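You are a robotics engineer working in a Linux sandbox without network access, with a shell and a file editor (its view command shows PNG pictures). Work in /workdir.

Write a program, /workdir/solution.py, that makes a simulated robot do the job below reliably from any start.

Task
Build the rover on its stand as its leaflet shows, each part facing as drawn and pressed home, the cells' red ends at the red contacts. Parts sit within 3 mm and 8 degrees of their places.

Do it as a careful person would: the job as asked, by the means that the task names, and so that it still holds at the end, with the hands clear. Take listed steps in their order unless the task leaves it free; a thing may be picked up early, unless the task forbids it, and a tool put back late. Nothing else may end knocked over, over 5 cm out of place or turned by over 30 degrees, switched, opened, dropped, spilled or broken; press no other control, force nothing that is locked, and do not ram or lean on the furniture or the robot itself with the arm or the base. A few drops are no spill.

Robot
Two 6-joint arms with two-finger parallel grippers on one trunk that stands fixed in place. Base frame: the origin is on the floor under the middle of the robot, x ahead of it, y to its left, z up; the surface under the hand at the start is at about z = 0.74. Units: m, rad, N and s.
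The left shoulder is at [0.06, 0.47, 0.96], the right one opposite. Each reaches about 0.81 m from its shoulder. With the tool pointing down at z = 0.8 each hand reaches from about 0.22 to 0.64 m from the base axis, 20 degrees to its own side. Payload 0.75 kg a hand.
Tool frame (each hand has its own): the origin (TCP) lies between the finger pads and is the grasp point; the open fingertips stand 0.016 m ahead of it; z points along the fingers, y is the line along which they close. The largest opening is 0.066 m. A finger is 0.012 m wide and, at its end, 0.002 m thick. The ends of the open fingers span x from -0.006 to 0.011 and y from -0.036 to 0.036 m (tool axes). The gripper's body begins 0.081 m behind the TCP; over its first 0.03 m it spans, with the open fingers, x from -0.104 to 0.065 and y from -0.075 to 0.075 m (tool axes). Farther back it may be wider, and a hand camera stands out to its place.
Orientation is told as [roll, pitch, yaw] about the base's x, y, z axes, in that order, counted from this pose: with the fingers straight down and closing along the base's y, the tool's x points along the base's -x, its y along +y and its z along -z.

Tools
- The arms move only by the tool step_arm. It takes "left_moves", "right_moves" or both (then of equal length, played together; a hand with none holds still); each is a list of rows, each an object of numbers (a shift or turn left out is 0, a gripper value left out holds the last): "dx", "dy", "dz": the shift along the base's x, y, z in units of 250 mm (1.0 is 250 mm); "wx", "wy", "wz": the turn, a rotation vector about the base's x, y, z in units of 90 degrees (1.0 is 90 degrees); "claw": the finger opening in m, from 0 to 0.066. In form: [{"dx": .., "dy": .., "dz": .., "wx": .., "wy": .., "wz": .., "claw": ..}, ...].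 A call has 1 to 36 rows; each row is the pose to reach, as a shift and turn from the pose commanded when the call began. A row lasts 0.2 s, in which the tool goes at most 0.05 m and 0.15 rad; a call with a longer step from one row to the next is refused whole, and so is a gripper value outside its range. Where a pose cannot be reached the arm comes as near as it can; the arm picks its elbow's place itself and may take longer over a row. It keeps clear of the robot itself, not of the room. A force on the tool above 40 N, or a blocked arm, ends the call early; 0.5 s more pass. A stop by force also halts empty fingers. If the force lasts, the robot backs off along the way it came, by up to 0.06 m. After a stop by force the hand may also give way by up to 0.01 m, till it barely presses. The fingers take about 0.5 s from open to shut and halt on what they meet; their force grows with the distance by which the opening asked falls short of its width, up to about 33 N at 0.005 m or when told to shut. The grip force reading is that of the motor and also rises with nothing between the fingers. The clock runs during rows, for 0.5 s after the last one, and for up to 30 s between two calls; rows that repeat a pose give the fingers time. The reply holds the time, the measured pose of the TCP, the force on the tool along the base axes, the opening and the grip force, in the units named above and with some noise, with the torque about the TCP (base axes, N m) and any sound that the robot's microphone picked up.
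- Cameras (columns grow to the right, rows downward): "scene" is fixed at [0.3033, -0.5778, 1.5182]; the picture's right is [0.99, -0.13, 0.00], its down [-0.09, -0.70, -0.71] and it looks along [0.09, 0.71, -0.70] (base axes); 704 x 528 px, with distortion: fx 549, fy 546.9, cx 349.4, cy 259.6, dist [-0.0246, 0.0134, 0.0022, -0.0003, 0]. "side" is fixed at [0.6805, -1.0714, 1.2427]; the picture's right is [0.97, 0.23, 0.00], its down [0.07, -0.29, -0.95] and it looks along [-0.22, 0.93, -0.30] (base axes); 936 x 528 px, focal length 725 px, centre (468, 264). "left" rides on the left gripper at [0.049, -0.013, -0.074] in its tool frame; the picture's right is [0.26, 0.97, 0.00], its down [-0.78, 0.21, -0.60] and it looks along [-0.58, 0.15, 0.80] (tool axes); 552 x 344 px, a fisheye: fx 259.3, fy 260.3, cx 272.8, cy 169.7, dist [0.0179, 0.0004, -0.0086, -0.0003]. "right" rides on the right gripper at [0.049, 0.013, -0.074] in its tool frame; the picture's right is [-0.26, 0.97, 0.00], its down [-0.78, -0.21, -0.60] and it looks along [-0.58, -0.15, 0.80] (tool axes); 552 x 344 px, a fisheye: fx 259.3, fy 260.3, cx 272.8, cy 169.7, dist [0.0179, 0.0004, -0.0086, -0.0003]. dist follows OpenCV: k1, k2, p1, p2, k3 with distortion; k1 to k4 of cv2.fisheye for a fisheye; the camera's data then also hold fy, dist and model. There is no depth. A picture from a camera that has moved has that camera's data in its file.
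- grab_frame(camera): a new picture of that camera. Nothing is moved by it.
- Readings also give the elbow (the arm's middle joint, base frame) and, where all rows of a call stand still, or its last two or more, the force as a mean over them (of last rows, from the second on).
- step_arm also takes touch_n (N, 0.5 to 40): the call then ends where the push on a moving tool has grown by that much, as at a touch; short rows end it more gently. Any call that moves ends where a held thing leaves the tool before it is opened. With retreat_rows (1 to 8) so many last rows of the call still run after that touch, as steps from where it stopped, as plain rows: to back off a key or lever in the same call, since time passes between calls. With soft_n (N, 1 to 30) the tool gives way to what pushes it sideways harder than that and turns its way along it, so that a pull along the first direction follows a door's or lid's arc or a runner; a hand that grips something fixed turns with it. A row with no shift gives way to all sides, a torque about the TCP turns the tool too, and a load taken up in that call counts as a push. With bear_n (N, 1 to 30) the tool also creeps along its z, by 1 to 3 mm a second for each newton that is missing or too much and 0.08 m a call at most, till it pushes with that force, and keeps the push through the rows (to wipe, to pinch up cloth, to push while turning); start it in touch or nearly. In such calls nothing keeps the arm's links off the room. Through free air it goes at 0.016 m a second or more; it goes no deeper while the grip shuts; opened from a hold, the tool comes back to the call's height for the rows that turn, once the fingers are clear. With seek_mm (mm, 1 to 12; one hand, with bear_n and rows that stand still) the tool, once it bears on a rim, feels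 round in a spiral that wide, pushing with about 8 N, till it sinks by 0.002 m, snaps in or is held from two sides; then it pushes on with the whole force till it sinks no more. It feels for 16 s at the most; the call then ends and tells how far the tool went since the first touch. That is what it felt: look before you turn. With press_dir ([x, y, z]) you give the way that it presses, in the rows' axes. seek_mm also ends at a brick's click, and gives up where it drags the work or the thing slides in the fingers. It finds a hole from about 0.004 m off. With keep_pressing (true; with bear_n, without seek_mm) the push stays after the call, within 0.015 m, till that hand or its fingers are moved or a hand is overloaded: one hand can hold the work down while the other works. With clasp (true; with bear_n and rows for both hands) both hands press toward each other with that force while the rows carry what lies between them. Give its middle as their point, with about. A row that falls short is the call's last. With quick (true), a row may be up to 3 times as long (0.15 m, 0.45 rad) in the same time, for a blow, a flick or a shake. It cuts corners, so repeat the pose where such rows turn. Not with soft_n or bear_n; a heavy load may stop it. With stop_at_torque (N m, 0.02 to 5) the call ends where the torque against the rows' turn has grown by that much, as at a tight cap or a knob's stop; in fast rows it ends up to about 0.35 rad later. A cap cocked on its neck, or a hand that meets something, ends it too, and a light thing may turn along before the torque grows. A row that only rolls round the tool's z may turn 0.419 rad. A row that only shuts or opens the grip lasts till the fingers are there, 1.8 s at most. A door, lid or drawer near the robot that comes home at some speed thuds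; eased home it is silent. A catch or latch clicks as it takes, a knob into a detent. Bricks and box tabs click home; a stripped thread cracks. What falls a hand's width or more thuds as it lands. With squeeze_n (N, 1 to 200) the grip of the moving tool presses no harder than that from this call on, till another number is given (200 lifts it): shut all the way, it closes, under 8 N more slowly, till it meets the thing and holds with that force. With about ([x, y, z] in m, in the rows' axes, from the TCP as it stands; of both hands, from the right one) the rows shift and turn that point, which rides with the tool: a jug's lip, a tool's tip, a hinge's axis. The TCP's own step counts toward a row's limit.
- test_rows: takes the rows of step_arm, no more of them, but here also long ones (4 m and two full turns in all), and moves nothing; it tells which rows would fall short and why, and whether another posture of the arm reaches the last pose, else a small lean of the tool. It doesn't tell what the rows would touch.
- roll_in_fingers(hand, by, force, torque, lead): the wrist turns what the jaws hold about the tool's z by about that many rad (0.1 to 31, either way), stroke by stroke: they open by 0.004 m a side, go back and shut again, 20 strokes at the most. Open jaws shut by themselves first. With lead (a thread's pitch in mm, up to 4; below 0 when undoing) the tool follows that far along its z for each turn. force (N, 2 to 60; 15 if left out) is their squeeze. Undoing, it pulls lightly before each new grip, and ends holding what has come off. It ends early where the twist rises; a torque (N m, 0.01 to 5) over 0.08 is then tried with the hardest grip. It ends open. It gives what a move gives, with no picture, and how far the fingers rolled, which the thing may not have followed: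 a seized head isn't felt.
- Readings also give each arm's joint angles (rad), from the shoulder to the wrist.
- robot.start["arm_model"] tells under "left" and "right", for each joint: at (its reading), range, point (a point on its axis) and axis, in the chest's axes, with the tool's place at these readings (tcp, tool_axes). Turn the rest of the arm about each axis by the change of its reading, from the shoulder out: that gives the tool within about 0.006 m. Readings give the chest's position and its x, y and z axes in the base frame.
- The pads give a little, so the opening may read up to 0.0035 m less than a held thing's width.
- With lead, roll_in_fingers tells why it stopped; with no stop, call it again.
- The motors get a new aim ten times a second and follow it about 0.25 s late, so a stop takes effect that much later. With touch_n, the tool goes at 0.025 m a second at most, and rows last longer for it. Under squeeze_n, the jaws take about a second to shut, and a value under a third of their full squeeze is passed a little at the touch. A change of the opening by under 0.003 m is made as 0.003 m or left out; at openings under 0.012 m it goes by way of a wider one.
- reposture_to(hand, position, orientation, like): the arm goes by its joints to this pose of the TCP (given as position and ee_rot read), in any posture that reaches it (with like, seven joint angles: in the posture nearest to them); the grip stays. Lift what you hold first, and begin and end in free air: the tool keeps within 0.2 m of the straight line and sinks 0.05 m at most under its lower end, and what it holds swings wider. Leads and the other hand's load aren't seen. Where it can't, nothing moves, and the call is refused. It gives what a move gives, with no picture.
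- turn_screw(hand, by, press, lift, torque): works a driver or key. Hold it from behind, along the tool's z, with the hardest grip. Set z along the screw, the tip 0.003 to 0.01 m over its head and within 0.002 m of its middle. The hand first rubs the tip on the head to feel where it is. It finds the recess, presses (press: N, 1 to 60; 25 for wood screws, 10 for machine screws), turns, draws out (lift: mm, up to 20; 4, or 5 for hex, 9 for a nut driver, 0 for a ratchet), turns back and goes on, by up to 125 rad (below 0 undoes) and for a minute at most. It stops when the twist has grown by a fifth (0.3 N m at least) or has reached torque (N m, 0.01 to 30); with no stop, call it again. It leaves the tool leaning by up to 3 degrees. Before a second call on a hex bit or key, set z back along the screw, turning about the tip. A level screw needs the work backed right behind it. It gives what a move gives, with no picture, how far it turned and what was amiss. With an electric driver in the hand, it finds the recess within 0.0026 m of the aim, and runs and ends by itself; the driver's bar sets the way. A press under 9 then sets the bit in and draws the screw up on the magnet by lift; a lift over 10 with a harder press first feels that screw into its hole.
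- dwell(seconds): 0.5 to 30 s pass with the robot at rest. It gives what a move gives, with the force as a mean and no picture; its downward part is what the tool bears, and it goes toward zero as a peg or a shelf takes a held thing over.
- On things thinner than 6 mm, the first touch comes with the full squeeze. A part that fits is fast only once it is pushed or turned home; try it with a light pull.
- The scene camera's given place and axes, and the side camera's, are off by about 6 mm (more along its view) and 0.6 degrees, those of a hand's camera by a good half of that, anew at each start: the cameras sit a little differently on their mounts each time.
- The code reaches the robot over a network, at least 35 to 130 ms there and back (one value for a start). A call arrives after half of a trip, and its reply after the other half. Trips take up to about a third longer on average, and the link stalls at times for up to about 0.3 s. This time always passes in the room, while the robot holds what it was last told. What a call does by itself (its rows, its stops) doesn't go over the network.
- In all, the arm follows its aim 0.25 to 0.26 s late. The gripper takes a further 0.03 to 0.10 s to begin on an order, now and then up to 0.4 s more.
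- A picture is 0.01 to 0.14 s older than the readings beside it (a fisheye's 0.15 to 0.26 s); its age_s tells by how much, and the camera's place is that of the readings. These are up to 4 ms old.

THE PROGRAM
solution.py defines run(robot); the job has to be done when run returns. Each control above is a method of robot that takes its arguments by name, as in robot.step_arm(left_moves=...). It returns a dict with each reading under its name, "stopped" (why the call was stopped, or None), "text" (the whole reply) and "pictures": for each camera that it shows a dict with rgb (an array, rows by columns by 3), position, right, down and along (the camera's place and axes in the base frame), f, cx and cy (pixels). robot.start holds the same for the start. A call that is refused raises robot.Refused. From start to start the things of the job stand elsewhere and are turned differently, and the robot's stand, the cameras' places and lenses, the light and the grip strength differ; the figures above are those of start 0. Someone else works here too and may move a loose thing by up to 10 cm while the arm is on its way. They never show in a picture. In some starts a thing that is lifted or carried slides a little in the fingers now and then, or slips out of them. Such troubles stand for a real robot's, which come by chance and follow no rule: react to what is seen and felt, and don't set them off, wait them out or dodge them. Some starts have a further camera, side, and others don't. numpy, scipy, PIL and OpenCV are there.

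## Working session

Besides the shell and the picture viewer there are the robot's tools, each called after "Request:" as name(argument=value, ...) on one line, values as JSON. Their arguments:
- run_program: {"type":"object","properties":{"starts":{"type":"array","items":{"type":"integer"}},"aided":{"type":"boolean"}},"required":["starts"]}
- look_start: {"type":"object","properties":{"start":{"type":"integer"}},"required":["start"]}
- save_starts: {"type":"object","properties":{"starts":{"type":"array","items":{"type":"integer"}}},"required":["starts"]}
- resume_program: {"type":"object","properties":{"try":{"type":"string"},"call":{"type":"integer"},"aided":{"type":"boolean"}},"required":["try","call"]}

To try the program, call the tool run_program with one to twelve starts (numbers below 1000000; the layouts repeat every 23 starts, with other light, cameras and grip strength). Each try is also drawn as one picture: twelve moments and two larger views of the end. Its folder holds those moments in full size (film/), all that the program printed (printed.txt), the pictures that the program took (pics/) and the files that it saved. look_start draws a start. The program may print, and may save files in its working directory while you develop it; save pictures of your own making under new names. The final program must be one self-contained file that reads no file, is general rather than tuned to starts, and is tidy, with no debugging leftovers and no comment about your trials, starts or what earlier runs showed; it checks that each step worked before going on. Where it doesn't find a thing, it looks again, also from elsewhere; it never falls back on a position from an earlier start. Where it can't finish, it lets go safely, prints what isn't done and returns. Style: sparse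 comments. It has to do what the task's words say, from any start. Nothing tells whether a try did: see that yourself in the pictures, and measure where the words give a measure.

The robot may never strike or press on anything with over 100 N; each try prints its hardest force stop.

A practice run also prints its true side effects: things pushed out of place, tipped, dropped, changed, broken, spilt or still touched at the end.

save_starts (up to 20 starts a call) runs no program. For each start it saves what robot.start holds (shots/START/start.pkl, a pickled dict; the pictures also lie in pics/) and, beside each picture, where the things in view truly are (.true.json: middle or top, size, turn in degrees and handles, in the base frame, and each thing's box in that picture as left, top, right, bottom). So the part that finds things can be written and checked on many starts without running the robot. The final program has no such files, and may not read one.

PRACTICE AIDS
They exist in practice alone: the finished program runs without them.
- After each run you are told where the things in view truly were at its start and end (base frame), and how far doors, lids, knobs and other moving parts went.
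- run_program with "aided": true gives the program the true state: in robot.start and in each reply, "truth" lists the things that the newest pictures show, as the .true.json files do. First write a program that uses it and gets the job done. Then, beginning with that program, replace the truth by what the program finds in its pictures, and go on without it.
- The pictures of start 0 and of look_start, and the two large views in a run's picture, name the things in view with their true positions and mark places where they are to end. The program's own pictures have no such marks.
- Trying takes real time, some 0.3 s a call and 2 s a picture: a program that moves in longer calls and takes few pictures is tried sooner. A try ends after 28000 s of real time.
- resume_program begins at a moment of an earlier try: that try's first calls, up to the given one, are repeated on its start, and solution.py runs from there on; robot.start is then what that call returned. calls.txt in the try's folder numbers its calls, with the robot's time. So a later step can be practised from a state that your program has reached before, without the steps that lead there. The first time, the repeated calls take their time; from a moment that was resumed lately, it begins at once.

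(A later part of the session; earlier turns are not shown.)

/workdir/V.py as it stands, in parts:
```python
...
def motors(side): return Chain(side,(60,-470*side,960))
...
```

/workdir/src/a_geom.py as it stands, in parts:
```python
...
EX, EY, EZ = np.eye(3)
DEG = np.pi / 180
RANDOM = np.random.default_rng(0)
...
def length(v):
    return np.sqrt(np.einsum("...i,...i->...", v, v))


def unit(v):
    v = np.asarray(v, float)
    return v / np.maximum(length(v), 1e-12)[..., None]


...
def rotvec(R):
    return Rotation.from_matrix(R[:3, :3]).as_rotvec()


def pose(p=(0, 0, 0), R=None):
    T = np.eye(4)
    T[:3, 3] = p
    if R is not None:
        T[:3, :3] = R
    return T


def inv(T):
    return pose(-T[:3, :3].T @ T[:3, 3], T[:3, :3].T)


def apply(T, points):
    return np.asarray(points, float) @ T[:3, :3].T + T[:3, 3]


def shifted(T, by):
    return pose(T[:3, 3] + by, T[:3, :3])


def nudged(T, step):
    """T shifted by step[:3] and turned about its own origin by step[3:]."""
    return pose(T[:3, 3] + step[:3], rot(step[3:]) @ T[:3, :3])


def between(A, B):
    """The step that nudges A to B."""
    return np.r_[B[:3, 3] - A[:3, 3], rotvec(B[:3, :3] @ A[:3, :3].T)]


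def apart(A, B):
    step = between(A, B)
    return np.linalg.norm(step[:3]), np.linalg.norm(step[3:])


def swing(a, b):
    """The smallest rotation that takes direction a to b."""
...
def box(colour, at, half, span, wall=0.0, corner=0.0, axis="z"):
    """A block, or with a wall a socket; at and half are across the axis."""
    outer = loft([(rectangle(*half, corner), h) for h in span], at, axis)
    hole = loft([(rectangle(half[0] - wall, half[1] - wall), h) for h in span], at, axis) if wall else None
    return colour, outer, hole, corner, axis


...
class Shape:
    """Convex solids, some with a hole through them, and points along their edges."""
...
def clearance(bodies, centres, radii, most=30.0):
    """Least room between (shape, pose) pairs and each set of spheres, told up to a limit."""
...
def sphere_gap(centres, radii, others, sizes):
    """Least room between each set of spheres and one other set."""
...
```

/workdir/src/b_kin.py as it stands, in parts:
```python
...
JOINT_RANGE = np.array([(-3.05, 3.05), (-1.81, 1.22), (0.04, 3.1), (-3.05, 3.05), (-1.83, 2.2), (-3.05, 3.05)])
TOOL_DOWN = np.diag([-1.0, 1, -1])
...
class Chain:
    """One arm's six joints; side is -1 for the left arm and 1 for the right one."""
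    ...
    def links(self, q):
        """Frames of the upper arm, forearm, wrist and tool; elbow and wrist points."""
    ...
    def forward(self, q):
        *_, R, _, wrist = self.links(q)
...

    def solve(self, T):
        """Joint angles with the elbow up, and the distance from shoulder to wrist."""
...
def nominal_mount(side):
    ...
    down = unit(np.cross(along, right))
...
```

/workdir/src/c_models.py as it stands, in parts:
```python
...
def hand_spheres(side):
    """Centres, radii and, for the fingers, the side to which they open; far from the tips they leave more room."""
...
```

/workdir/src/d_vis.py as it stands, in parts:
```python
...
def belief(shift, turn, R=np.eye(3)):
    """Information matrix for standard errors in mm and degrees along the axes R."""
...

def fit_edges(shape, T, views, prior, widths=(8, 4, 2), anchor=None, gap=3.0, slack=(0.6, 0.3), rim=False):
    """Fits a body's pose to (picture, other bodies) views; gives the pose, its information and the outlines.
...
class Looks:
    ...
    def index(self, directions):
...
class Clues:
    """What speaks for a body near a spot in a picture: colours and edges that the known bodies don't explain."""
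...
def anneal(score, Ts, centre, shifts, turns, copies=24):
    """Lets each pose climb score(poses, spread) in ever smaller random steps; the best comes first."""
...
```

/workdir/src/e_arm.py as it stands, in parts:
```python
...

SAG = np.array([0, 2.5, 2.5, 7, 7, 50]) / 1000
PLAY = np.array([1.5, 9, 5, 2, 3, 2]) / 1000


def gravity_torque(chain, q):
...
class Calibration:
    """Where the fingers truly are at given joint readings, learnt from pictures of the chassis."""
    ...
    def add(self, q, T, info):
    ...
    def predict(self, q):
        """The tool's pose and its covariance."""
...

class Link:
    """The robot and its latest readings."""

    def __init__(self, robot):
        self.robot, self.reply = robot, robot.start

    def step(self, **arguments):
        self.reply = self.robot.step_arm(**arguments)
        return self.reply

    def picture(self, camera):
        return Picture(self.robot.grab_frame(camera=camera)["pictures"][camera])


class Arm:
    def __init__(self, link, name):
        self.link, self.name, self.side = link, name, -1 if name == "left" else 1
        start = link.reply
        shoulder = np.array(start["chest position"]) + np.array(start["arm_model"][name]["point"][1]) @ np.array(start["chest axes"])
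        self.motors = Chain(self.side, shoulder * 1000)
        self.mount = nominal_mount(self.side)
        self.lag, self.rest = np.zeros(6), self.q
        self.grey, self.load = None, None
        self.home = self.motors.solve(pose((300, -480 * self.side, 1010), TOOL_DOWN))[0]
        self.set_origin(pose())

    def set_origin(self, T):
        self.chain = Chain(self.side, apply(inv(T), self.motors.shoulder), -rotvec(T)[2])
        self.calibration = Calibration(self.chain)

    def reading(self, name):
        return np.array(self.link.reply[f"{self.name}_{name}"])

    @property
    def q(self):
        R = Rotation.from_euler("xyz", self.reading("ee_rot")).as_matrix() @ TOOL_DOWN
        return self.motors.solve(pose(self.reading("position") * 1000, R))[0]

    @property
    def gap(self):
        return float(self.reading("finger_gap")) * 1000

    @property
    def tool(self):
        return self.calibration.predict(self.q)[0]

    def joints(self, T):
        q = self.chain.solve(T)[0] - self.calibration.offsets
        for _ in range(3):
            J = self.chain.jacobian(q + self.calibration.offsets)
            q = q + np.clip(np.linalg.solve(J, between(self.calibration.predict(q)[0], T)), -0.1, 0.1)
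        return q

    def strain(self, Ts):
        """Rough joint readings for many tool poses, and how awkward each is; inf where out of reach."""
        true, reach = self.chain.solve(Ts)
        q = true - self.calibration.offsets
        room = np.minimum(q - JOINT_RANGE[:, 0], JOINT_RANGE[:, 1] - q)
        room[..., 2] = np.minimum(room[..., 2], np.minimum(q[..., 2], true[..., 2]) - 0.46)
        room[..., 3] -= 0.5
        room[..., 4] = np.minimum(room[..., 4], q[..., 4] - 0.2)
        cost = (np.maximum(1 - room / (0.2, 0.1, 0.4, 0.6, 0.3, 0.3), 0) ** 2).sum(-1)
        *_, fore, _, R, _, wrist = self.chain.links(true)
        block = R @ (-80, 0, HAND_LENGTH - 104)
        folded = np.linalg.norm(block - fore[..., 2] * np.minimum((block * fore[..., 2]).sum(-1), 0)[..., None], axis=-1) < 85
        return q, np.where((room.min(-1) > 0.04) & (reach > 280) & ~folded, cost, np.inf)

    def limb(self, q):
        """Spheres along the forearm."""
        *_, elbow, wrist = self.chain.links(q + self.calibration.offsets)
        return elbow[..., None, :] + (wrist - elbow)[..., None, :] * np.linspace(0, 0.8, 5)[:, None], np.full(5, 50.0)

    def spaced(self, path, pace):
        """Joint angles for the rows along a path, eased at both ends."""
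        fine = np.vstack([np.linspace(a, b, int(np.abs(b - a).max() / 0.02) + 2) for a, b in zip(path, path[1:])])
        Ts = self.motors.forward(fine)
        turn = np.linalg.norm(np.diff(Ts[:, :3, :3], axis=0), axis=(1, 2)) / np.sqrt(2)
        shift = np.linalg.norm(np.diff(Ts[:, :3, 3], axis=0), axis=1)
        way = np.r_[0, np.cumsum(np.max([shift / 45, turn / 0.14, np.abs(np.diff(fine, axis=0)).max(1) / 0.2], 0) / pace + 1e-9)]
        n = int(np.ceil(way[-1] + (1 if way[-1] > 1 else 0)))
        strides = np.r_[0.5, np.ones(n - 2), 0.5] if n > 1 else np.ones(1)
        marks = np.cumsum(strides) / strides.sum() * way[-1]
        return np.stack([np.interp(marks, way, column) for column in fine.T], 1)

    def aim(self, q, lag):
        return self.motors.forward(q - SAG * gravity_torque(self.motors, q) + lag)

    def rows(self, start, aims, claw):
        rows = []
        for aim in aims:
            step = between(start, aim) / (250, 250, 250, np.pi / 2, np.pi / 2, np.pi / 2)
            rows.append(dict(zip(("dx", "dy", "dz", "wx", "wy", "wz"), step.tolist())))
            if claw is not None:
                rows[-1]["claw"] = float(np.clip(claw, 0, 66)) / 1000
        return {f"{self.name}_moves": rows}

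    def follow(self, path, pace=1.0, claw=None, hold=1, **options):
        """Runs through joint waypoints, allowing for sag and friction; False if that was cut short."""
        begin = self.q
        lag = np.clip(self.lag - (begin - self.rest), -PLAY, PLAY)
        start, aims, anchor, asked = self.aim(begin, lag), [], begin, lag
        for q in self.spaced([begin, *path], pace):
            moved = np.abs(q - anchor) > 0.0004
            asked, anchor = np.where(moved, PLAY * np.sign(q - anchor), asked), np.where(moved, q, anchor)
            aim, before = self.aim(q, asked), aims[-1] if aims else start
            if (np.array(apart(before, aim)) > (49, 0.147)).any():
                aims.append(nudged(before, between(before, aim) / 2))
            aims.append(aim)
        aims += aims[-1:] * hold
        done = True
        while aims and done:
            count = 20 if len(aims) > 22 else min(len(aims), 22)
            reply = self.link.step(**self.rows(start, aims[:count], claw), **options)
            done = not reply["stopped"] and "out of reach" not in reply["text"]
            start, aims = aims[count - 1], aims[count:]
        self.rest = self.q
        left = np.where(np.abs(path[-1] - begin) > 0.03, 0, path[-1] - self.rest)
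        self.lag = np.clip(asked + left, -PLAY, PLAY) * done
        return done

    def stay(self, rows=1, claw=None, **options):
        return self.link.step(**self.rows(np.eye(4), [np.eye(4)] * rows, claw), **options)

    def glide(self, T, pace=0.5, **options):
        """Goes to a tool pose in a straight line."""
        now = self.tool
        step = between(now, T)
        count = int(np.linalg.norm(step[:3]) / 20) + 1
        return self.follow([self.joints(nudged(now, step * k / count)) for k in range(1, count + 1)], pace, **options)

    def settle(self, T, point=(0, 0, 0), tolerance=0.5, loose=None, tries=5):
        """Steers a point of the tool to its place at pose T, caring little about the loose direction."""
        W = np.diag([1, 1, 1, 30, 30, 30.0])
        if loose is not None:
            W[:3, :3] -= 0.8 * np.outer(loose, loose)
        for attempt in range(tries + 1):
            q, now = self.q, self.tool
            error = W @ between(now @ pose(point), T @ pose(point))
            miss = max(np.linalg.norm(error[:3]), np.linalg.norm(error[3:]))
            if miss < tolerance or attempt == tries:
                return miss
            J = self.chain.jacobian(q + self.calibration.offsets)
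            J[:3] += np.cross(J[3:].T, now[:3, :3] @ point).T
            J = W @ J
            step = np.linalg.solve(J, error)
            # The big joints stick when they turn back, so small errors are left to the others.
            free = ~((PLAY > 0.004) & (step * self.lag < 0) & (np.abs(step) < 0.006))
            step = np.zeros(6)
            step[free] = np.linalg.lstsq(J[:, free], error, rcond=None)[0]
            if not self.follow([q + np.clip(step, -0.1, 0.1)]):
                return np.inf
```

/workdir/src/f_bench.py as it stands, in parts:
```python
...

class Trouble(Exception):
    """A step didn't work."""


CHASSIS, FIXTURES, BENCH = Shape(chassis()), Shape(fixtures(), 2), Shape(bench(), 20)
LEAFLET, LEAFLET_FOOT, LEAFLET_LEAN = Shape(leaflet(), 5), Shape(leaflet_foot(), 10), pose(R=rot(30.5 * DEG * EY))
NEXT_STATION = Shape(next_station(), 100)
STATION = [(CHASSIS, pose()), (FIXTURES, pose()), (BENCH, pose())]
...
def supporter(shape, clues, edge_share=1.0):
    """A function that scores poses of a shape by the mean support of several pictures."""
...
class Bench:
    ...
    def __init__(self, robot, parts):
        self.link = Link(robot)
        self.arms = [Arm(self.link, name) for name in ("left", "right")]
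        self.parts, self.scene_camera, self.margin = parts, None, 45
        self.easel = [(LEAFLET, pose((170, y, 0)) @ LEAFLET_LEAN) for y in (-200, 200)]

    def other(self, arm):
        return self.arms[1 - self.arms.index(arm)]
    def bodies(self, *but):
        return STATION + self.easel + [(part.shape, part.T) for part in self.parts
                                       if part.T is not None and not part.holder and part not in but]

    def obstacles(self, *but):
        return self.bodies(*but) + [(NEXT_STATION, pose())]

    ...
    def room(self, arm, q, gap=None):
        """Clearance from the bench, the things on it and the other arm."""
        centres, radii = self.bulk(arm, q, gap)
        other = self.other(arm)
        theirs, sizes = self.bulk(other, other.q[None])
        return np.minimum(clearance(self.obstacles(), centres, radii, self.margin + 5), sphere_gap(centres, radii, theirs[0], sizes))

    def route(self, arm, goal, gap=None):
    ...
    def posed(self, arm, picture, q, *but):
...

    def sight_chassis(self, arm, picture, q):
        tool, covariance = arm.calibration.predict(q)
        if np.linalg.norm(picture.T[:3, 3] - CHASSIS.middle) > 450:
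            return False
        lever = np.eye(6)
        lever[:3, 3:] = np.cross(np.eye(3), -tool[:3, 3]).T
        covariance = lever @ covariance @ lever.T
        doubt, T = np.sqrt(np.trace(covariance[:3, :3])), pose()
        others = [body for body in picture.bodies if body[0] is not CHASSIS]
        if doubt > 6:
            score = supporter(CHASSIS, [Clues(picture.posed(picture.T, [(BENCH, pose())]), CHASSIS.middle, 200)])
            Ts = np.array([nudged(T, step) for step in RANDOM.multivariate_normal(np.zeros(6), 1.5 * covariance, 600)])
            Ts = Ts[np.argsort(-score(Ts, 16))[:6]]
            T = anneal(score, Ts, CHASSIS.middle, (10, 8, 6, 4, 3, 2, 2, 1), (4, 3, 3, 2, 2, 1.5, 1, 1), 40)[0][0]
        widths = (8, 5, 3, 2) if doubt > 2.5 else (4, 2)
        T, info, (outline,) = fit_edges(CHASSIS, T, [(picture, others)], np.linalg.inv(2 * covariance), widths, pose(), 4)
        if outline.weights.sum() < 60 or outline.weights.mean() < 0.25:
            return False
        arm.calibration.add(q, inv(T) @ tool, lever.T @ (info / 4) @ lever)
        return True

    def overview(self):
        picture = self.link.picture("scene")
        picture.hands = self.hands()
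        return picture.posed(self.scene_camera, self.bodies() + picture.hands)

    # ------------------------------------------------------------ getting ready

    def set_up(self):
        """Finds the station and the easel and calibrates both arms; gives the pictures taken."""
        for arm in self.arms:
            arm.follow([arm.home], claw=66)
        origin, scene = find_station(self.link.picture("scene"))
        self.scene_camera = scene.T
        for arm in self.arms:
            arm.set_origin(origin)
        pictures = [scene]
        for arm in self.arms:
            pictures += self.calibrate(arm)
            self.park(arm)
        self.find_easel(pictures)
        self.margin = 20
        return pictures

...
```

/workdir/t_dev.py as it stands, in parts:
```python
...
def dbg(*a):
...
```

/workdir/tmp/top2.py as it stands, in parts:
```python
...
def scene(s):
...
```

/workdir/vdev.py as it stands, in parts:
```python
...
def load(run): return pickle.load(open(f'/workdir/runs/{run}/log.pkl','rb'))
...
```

```bash
cd /workdir; cp -r src tmp/src_v1; python - <<'EOF'
import re
p='src/e_arm.py'; s=open(p).read()
s=s.replace('''SAG = np.array([0, 2.5, 2.5, 7, 7, 50]) / 1000
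PLAY = np.array([1.5, 9, 5, 2, 3, 2]) / 1000
''','''# Per joint: rad per N m of weight and of push, and the lag that friction causes without a load.
SAG = np.array([0, 2.6, 2.4, 10, 7, 15]) / 1000
GIVE = np.array([2.5, 3.2, 2.6, 8, 7, 15]) / 1000
PLAY = np.array([1.2, 3.5, 3, 2.3, 3.3, 2.5]) / 1000
BIG = np.array([False, True, True, False, False, False])
PEDESTAL = np.array([170.0, 830.0])
''')
a=s.index('class Arm:')
s=s[:a]+'''class Arm:
    """q is the joint readings, aim the joint angles last commanded, tool the fingers' true pose."""

    def __init__(self, link, name):
        self.link, self.name, self.side = link, name, -1 if name == "left" else 1
        start = link.reply
        shoulder = np.array(start["chest position"]) + np.array(start["arm_model"][name]["point"][1]) @ np.array(start["chest axes"])
        self.motors = Chain(self.side, shoulder * 1000)
        self.mount = nominal_mount(self.side)
        self.aim, self.idle = self.q - self.sag(self.q), self.force
        self.grey, self.load = None, None
        self.home = self.motors.solve(pose((300, -480 * self.side, 1010), TOOL_DOWN))[0]
        self.set_origin(pose())

    def set_origin(self, T):
        self.chain = Chain(self.side, apply(inv(T), self.motors.shoulder), -rotvec(T)[2])
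        self.calibration = Calibration(self.chain)

    def reading(self, name):
        return np.array(self.link.reply[f"{self.name}_{name}"])

    @property
    def q(self):
        R = Rotation.from_euler("xyz", self.reading("ee_rot")).as_matrix() @ TOOL_DOWN
        return self.motors.solve(pose(self.reading("position") * 1000, R))[0]

    @property
    def gap(self):
        return float(self.reading("finger_gap")) * 1000

    @property
    def force(self):
        return self.reading("ft_force")

    @property
    def tool(self):
        return self.calibration.predict(self.q)[0]

    @property
    def lag(self):
        return self.aim + self.sag(self.q) - self.q

    def sag(self, q):
        return SAG * gravity_torque(self.motors, q)

    def play(self, q):
        return PLAY + 0.58 * BIG * np.abs(self.sag(q))

    def push(self, way):
        return (self.idle - self.force) @ way

    def joints(self, T):
        q = self.chain.solve(T)[0] - self.calibration.offsets
        for _ in range(3):
            J = self.chain.jacobian(q + self.calibration.offsets)
            q = q + np.clip(np.linalg.solve(J, between(self.calibration.predict(q)[0], T)), -0.1, 0.1)
        return q

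    def jacobian(self, point):
        J = self.chain.jacobian(self.q + self.calibration.offsets)
        J[:3] += np.cross(J[3:].T, self.tool[:3, :3] @ point).T
        return J

    def pedestal_room(self, q):
        """Room between the hand and the robot's own stand, as the robot reckons it."""
        Ts, (centres, radii, _) = self.motors.forward(q), hand_spheres(self.side)
        outside = centres[radii > 20] @ np.swapaxes(Ts[..., :3:2, :3], -1, -2) + Ts[..., None, :3:2, 3] - PEDESTAL
        return (length(outside.clip(0)) - radii[radii > 20]).min(-1)

    def strain(self, Ts):
        """Rough joint readings for many tool poses, and how awkward each is; inf where out of reach."""
        true, reach = self.chain.solve(Ts)
        q = true - self.calibration.offsets
        room = np.minimum(q - JOINT_RANGE[:, 0], JOINT_RANGE[:, 1] - q)
        room[..., 2] = np.minimum(room[..., 2], np.minimum(q[..., 2], true[..., 2]) - 0.46)
        room[..., 3] -= 0.5
        room[..., 4] = np.minimum(room[..., 4], q[..., 4] - 0.2)
        cost = (np.maximum(1 - room / (0.2, 0.1, 0.4, 0.6, 0.3, 0.3), 0) ** 2).sum(-1)
        ok = (room.min(-1) > 0.04) & (reach > 280)
        ok[ok] = self.pedestal_room(q[ok]) > 18
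        return q, np.where(ok, cost, np.inf)

    def limb(self, q):
        """Spheres along the forearm."""
        *_, elbow, wrist = self.chain.links(q + self.calibration.offsets)
        return elbow[..., None, :] + (wrist - elbow)[..., None, :] * np.linspace(0, 0.8, 5)[:, None], np.full(5, 50.0)

    # ------------------------------------------------------------ free moves

    def send(self, aims, claw=None):
        """Commands joint angles row by row; False if that was cut short."""
        while len(aims):
            count = 20 if len(aims) > 22 else len(aims)
            start, rows = self.motors.forward(self.aim), []
            for aim in self.motors.forward(aims[:count]):
                step = between(start, aim) / (250, 250, 250, np.pi / 2, np.pi / 2, np.pi / 2)
                rows.append(dict(zip(("dx", "dy", "dz", "wx", "wy", "wz"), step.tolist())))
                if claw is not None:
                    rows[-1]["claw"] = float(np.clip(claw, 0, 66)) / 1000
            reply = self.link.step(**{f"{self.name}_moves": rows})
            if reply["stopped"] or "out of reach" in reply["text"]:
                self.aim = self.q
                return False
            self.aim, aims = aims[count - 1], aims[count:]
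        return True

    def grip(self, claw):
        self.send([self.aim] * 3, claw)

    def spaced(self, path, pace):
        """Joint angles for the rows along a path, eased at both ends."""
        fine = np.vstack([np.linspace(a, b, int(np.abs(b - a).max() / 0.02) + 2) for a, b in zip(path, path[1:])])
        Ts = self.motors.forward(fine)
        turn = np.linalg.norm(np.diff(Ts[:, :3, :3], axis=0), axis=(1, 2)) / np.sqrt(2)
        shift = np.linalg.norm(np.diff(Ts[:, :3, 3], axis=0), axis=1)
        way = np.r_[0, np.cumsum(np.max([shift / 45, turn / 0.14, np.abs(np.diff(fine, axis=0)).max(1) / 0.2], 0) / pace + 1e-9)]
        n = int(np.ceil(way[-1] + (1 if way[-1] > 1 else 0)))
        strides = np.r_[0.5, np.ones(n - 2), 0.5] if n > 1 else np.ones(1)
        marks = np.cumsum(strides) / strides.sum() * way[-1]
        return np.stack([np.interp(marks, way, column) for column in fine.T], 1)

    def follow(self, path, pace=1.0, claw=None):
        """Runs through joint waypoints, allowing for sag and friction; False if that was cut short."""
        begin = anchor = self.q
        aims, sense = [self.aim], np.clip(self.lag / self.play(begin), -1, 1)
        for q in self.spaced([begin, *path], pace):
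            moved = np.abs(q - anchor) > 0.001
            sense, anchor = np.where(moved, np.sign(q - anchor), sense), np.where(moved, q, anchor)
            aim = q - self.sag(q) + sense * self.play(q)
            pieces = int(max(np.array(apart(*self.motors.forward([aims[-1], aim]))) / (47, 0.143))) + 1
            aims += list(np.linspace(aims[-1], aim, pieces + 1)[1:])
        if not self.send(aims[1:] + aims[-1:], claw):
            return False
        # A lag that friction can't explain means that the command isn't where it was thought to be.
        play, lag = self.play(self.q), self.lag
        likely = lag - 0.3 * (lag - sense * play) * (sense * (self.q - begin) > 0.05)
        self.aim = self.aim + np.clip(likely, -play - 0.006, play + 0.006) - lag
        return True

    def glide(self, T, pace=0.5, claw=None):
        """Goes to a tool pose in a straight line."""
        now = self.tool
        step = between(now, T)
        count = int(np.linalg.norm(step[:3]) / 20) + 1
        return self.follow([self.joints(nudged(now, step * k / count)) for k in range(1, count + 1)], pace, claw)

    # ------------------------------------------------------------ fine moves

    def turns(self, step, point, free):
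        """Changes of the free joints that come nearest to nudging a point of the tool by a step."""
        weights, change = np.array([1, 1, 1, 30, 30, 30.0]), np.zeros(6)
        change[free] = np.linalg.lstsq(weights[:, None] * self.jacobian(point)[:, free], weights * step, rcond=None)[0]
        return change

    def shift(self, step, point):
        """Nudges a point of the tool; the big joints stick when they turn back, so they are spared small turns."""
        change, lag = self.turns(step, point, PLAY > 0), self.lag
        change = self.turns(step, point, ~(BIG & (change * lag < 0) & (np.abs(change) < 0.004)))
        sense = np.sign(change) * (np.abs(change) > 0.001)
        slack = sense * np.maximum(0.7 * self.play(self.q) - sense * lag, 0)
        return self.send([self.aim + np.clip(change + slack, -0.04, 0.04)] * 2)

    def creep(self, T, point, way, short=0.0):
        """Steers a point of the tool along a way to its place at pose T, or to a touch; gives the distance left.

        Where it would get within the distance short of that place while off its line, it first corrects that."""
        self.idle, before, waited = self.force, np.inf, 0
        for _ in range(40):
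            error = between(self.tool @ pose(point), T @ pose(point))
            left = error[:3] @ way
            aside = error[:3] - left * way
            if before - left > 1.2 and left > short + 1:
                self.idle = self.force
            dbg_step(self, left, aside, error[3:], way)
            if left < 0.5 or self.push(way) > 3.5:
                break
            stride = min(left, np.clip(left - short - 1, 2, 4))
            if left - stride < short < left - 0.3 and length(aside) > 0.8 and waited < 3:
                stride, waited = 0.3, waited + 1
            before = left
            if not self.shift(np.r_[0.8 * aside + stride * way, 0.6 * error[3:]], point):
                raise Trouble("the arm was stopped")
        return left

    def bear(self, force, point, way):
        """Takes one step toward pushing with that force along a way, and with none across it."""
        error = force * way + self.force - self.idle
        along = error @ way
        aside = error - along * way
        change = np.clip(along, -9, 5) * way + 0.4 * unit(aside) * np.clip(length(aside) - 3, 0, 6)
        if not self.send([self.aim + GIVE * (change @ self.jacobian(point)[:3]) / 1000] * 2):
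            raise Trouble("the arm was stopped")

    def ease(self, point, way):
        for _ in range(8):
            if self.push(way) < 2.5:
                break
            self.bear(-1, point, way)

    def wiggle(self, radius, point, way):
        """Rubs a point of the tool once round a circle across a way."""
        across = swing(EZ, way)[:, :2]
        u, v = (self.turns(np.r_[direction, 0, 0, 0], point, ~BIG).clip(-0.008, 0.008) for direction in across.T)
        circle = [self.aim + radius * (u * np.cos(a) + v * np.sin(a)) for a in np.arange(10) * 40 * DEG + RANDOM.uniform(0, 7)]
        if not self.send(circle + [self.aim] * 2):
            raise Trouble("the arm was stopped")
'''
s=s.replace('''class Link:''','''class Trouble(Exception):
    """A step didn't work."""


class Link:''')
open(p,'w').write(s)

p='src/f_bench.py'; s=open(p).read()
s=s.replace('''class Trouble(Exception):
    """A step didn't work."""


''','')
s=s.replace('''        self.easel = [(LEAFLET, pose((170, y, 0)) @ LEAFLET_LEAN) for y in (-200, 200)]
''','''        self.easel = [(LEAFLET, pose((170, y, 0)) @ LEAFLET_LEAN) for y in (-200, 200)]
        self.rover, self.jolted, self.walls = pose(), False, [(NEXT_STATION, pose())]
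''')
s=s.replace('''        return STATION + self.easel + [(part.shape, part.T) for part in self.parts
                                       if part.T is not None and not part.holder and part not in but]
''','''        return [(CHASSIS, self.rover)] + STATION[1:] + self.easel + [
            (part.shape, part.T) for part in self.parts if part.T is not None and not part.holder and part not in but]
''')
s=s.replace("return self.bodies(*but) + [(NEXT_STATION, pose())]","return self.bodies(*but) + self.walls")
s=s.replace('''        return np.minimum(clearance(self.obstacles(), centres, radii, self.margin + 5), sphere_gap(centres, radii, theirs[0], sizes))
''','''        return np.min([clearance(self.obstacles(), centres, radii, self.margin + 5), arm.pedestal_room(q) - 8,
                       sphere_gap(centres, radii, theirs[0], sizes)], 0)
''')
a=s.index('    def sight_chassis'); b=s.index('    def overview')
s=s[:a]+'''    def sight_chassis(self, arm, picture, q):
        tool, covariance = arm.calibration.predict(q)
        if np.linalg.norm(picture.T[:3, 3] - CHASSIS.middle) > 450:
            return False
        lever = np.eye(6)
        lever[:3, 3:] = np.cross(np.eye(3), self.rover[:3, 3] - tool[:3, 3]).T
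        covariance = lever @ covariance @ lever.T
        doubt, T = np.sqrt(np.trace(covariance[:3, :3])), self.rover
        others = [body for body in picture.bodies if body[0] is not CHASSIS]
        slide = np.diag([25.0 * self.jolted, 0, 0, 0, 0, 0])
        if doubt > 6 or self.jolted:
            score = supporter(CHASSIS, [Clues(picture.posed(picture.T, [(BENCH, pose())] + picture.hands), CHASSIS.middle, 200)])
        if doubt > 6:
            Ts = np.array([nudged(T, step) for step in RANDOM.multivariate_normal(np.zeros(6), 1.5 * covariance, 600)])
            Ts = Ts[np.argsort(-score(Ts, 16))[:6]]
            T = anneal(score, Ts, CHASSIS.middle, (10, 8, 6, 4, 3, 2, 2, 1), (4, 3, 3, 2, 2, 1.5, 1, 1), 40)[0][0]
        starts = [T]
        if self.jolted:
            Ts = np.array([shifted(T, x * EX) for x in range(-24, 25, 2)])
            starts.append(Ts[score(Ts, 3).argmax()])
        widths = (8, 5, 3, 2) if doubt > 2.5 or self.jolted else (4, 2)
        fits = [fit_edges(CHASSIS, T, [(picture, others)], np.linalg.inv(2 * covariance + 4 * slide), widths, self.rover, 4) for T in starts]
        T, info, (outline,) = max(fits, key=lambda fit: fit[2][0].weights.sum())
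        dbg_sight(arm, self, T, outline, doubt)
        if outline.weights.sum() < 60 or outline.weights.mean() < 0.25:
            return False
        if self.jolted:
            noise = np.linalg.inv(info / 4 + belief(50, 20))
            self.slid(slide[0] @ np.linalg.solve(covariance + noise + slide, between(self.rover, T)))
        arm.calibration.add(q, self.rover @ inv(T) @ tool, lever.T @ (info / 4) @ lever)
        return True

    def slid(self, distance):
        """Notes that the chassis has slid along its stand."""
        dbg("slid %.1f" % distance)
        self.jolted = False
        if abs(distance) > 0.6:
            self.rover = shifted(self.rover, distance * EX)
            for part in self.parts:
                if part.seat:
                    part.T = shifted(part.T, distance * EX)

'''+s[b:]
s=s.replace('''        self.scene_camera = scene.T
''','''        self.scene_camera = scene.T
        self.walls.append((Shape([box("blind", (PEDESTAL[0] - 300, 0), (300, 620), (600, PEDESTAL[1]))], 100), inv(origin)))
''')
open(p,'w').write(s)
EOF
grep -n "def dbg" t_dev.py
```

```text
7:def dbg(*a):
11:def dbg_match(part, T, found, picture, outline, score):
```

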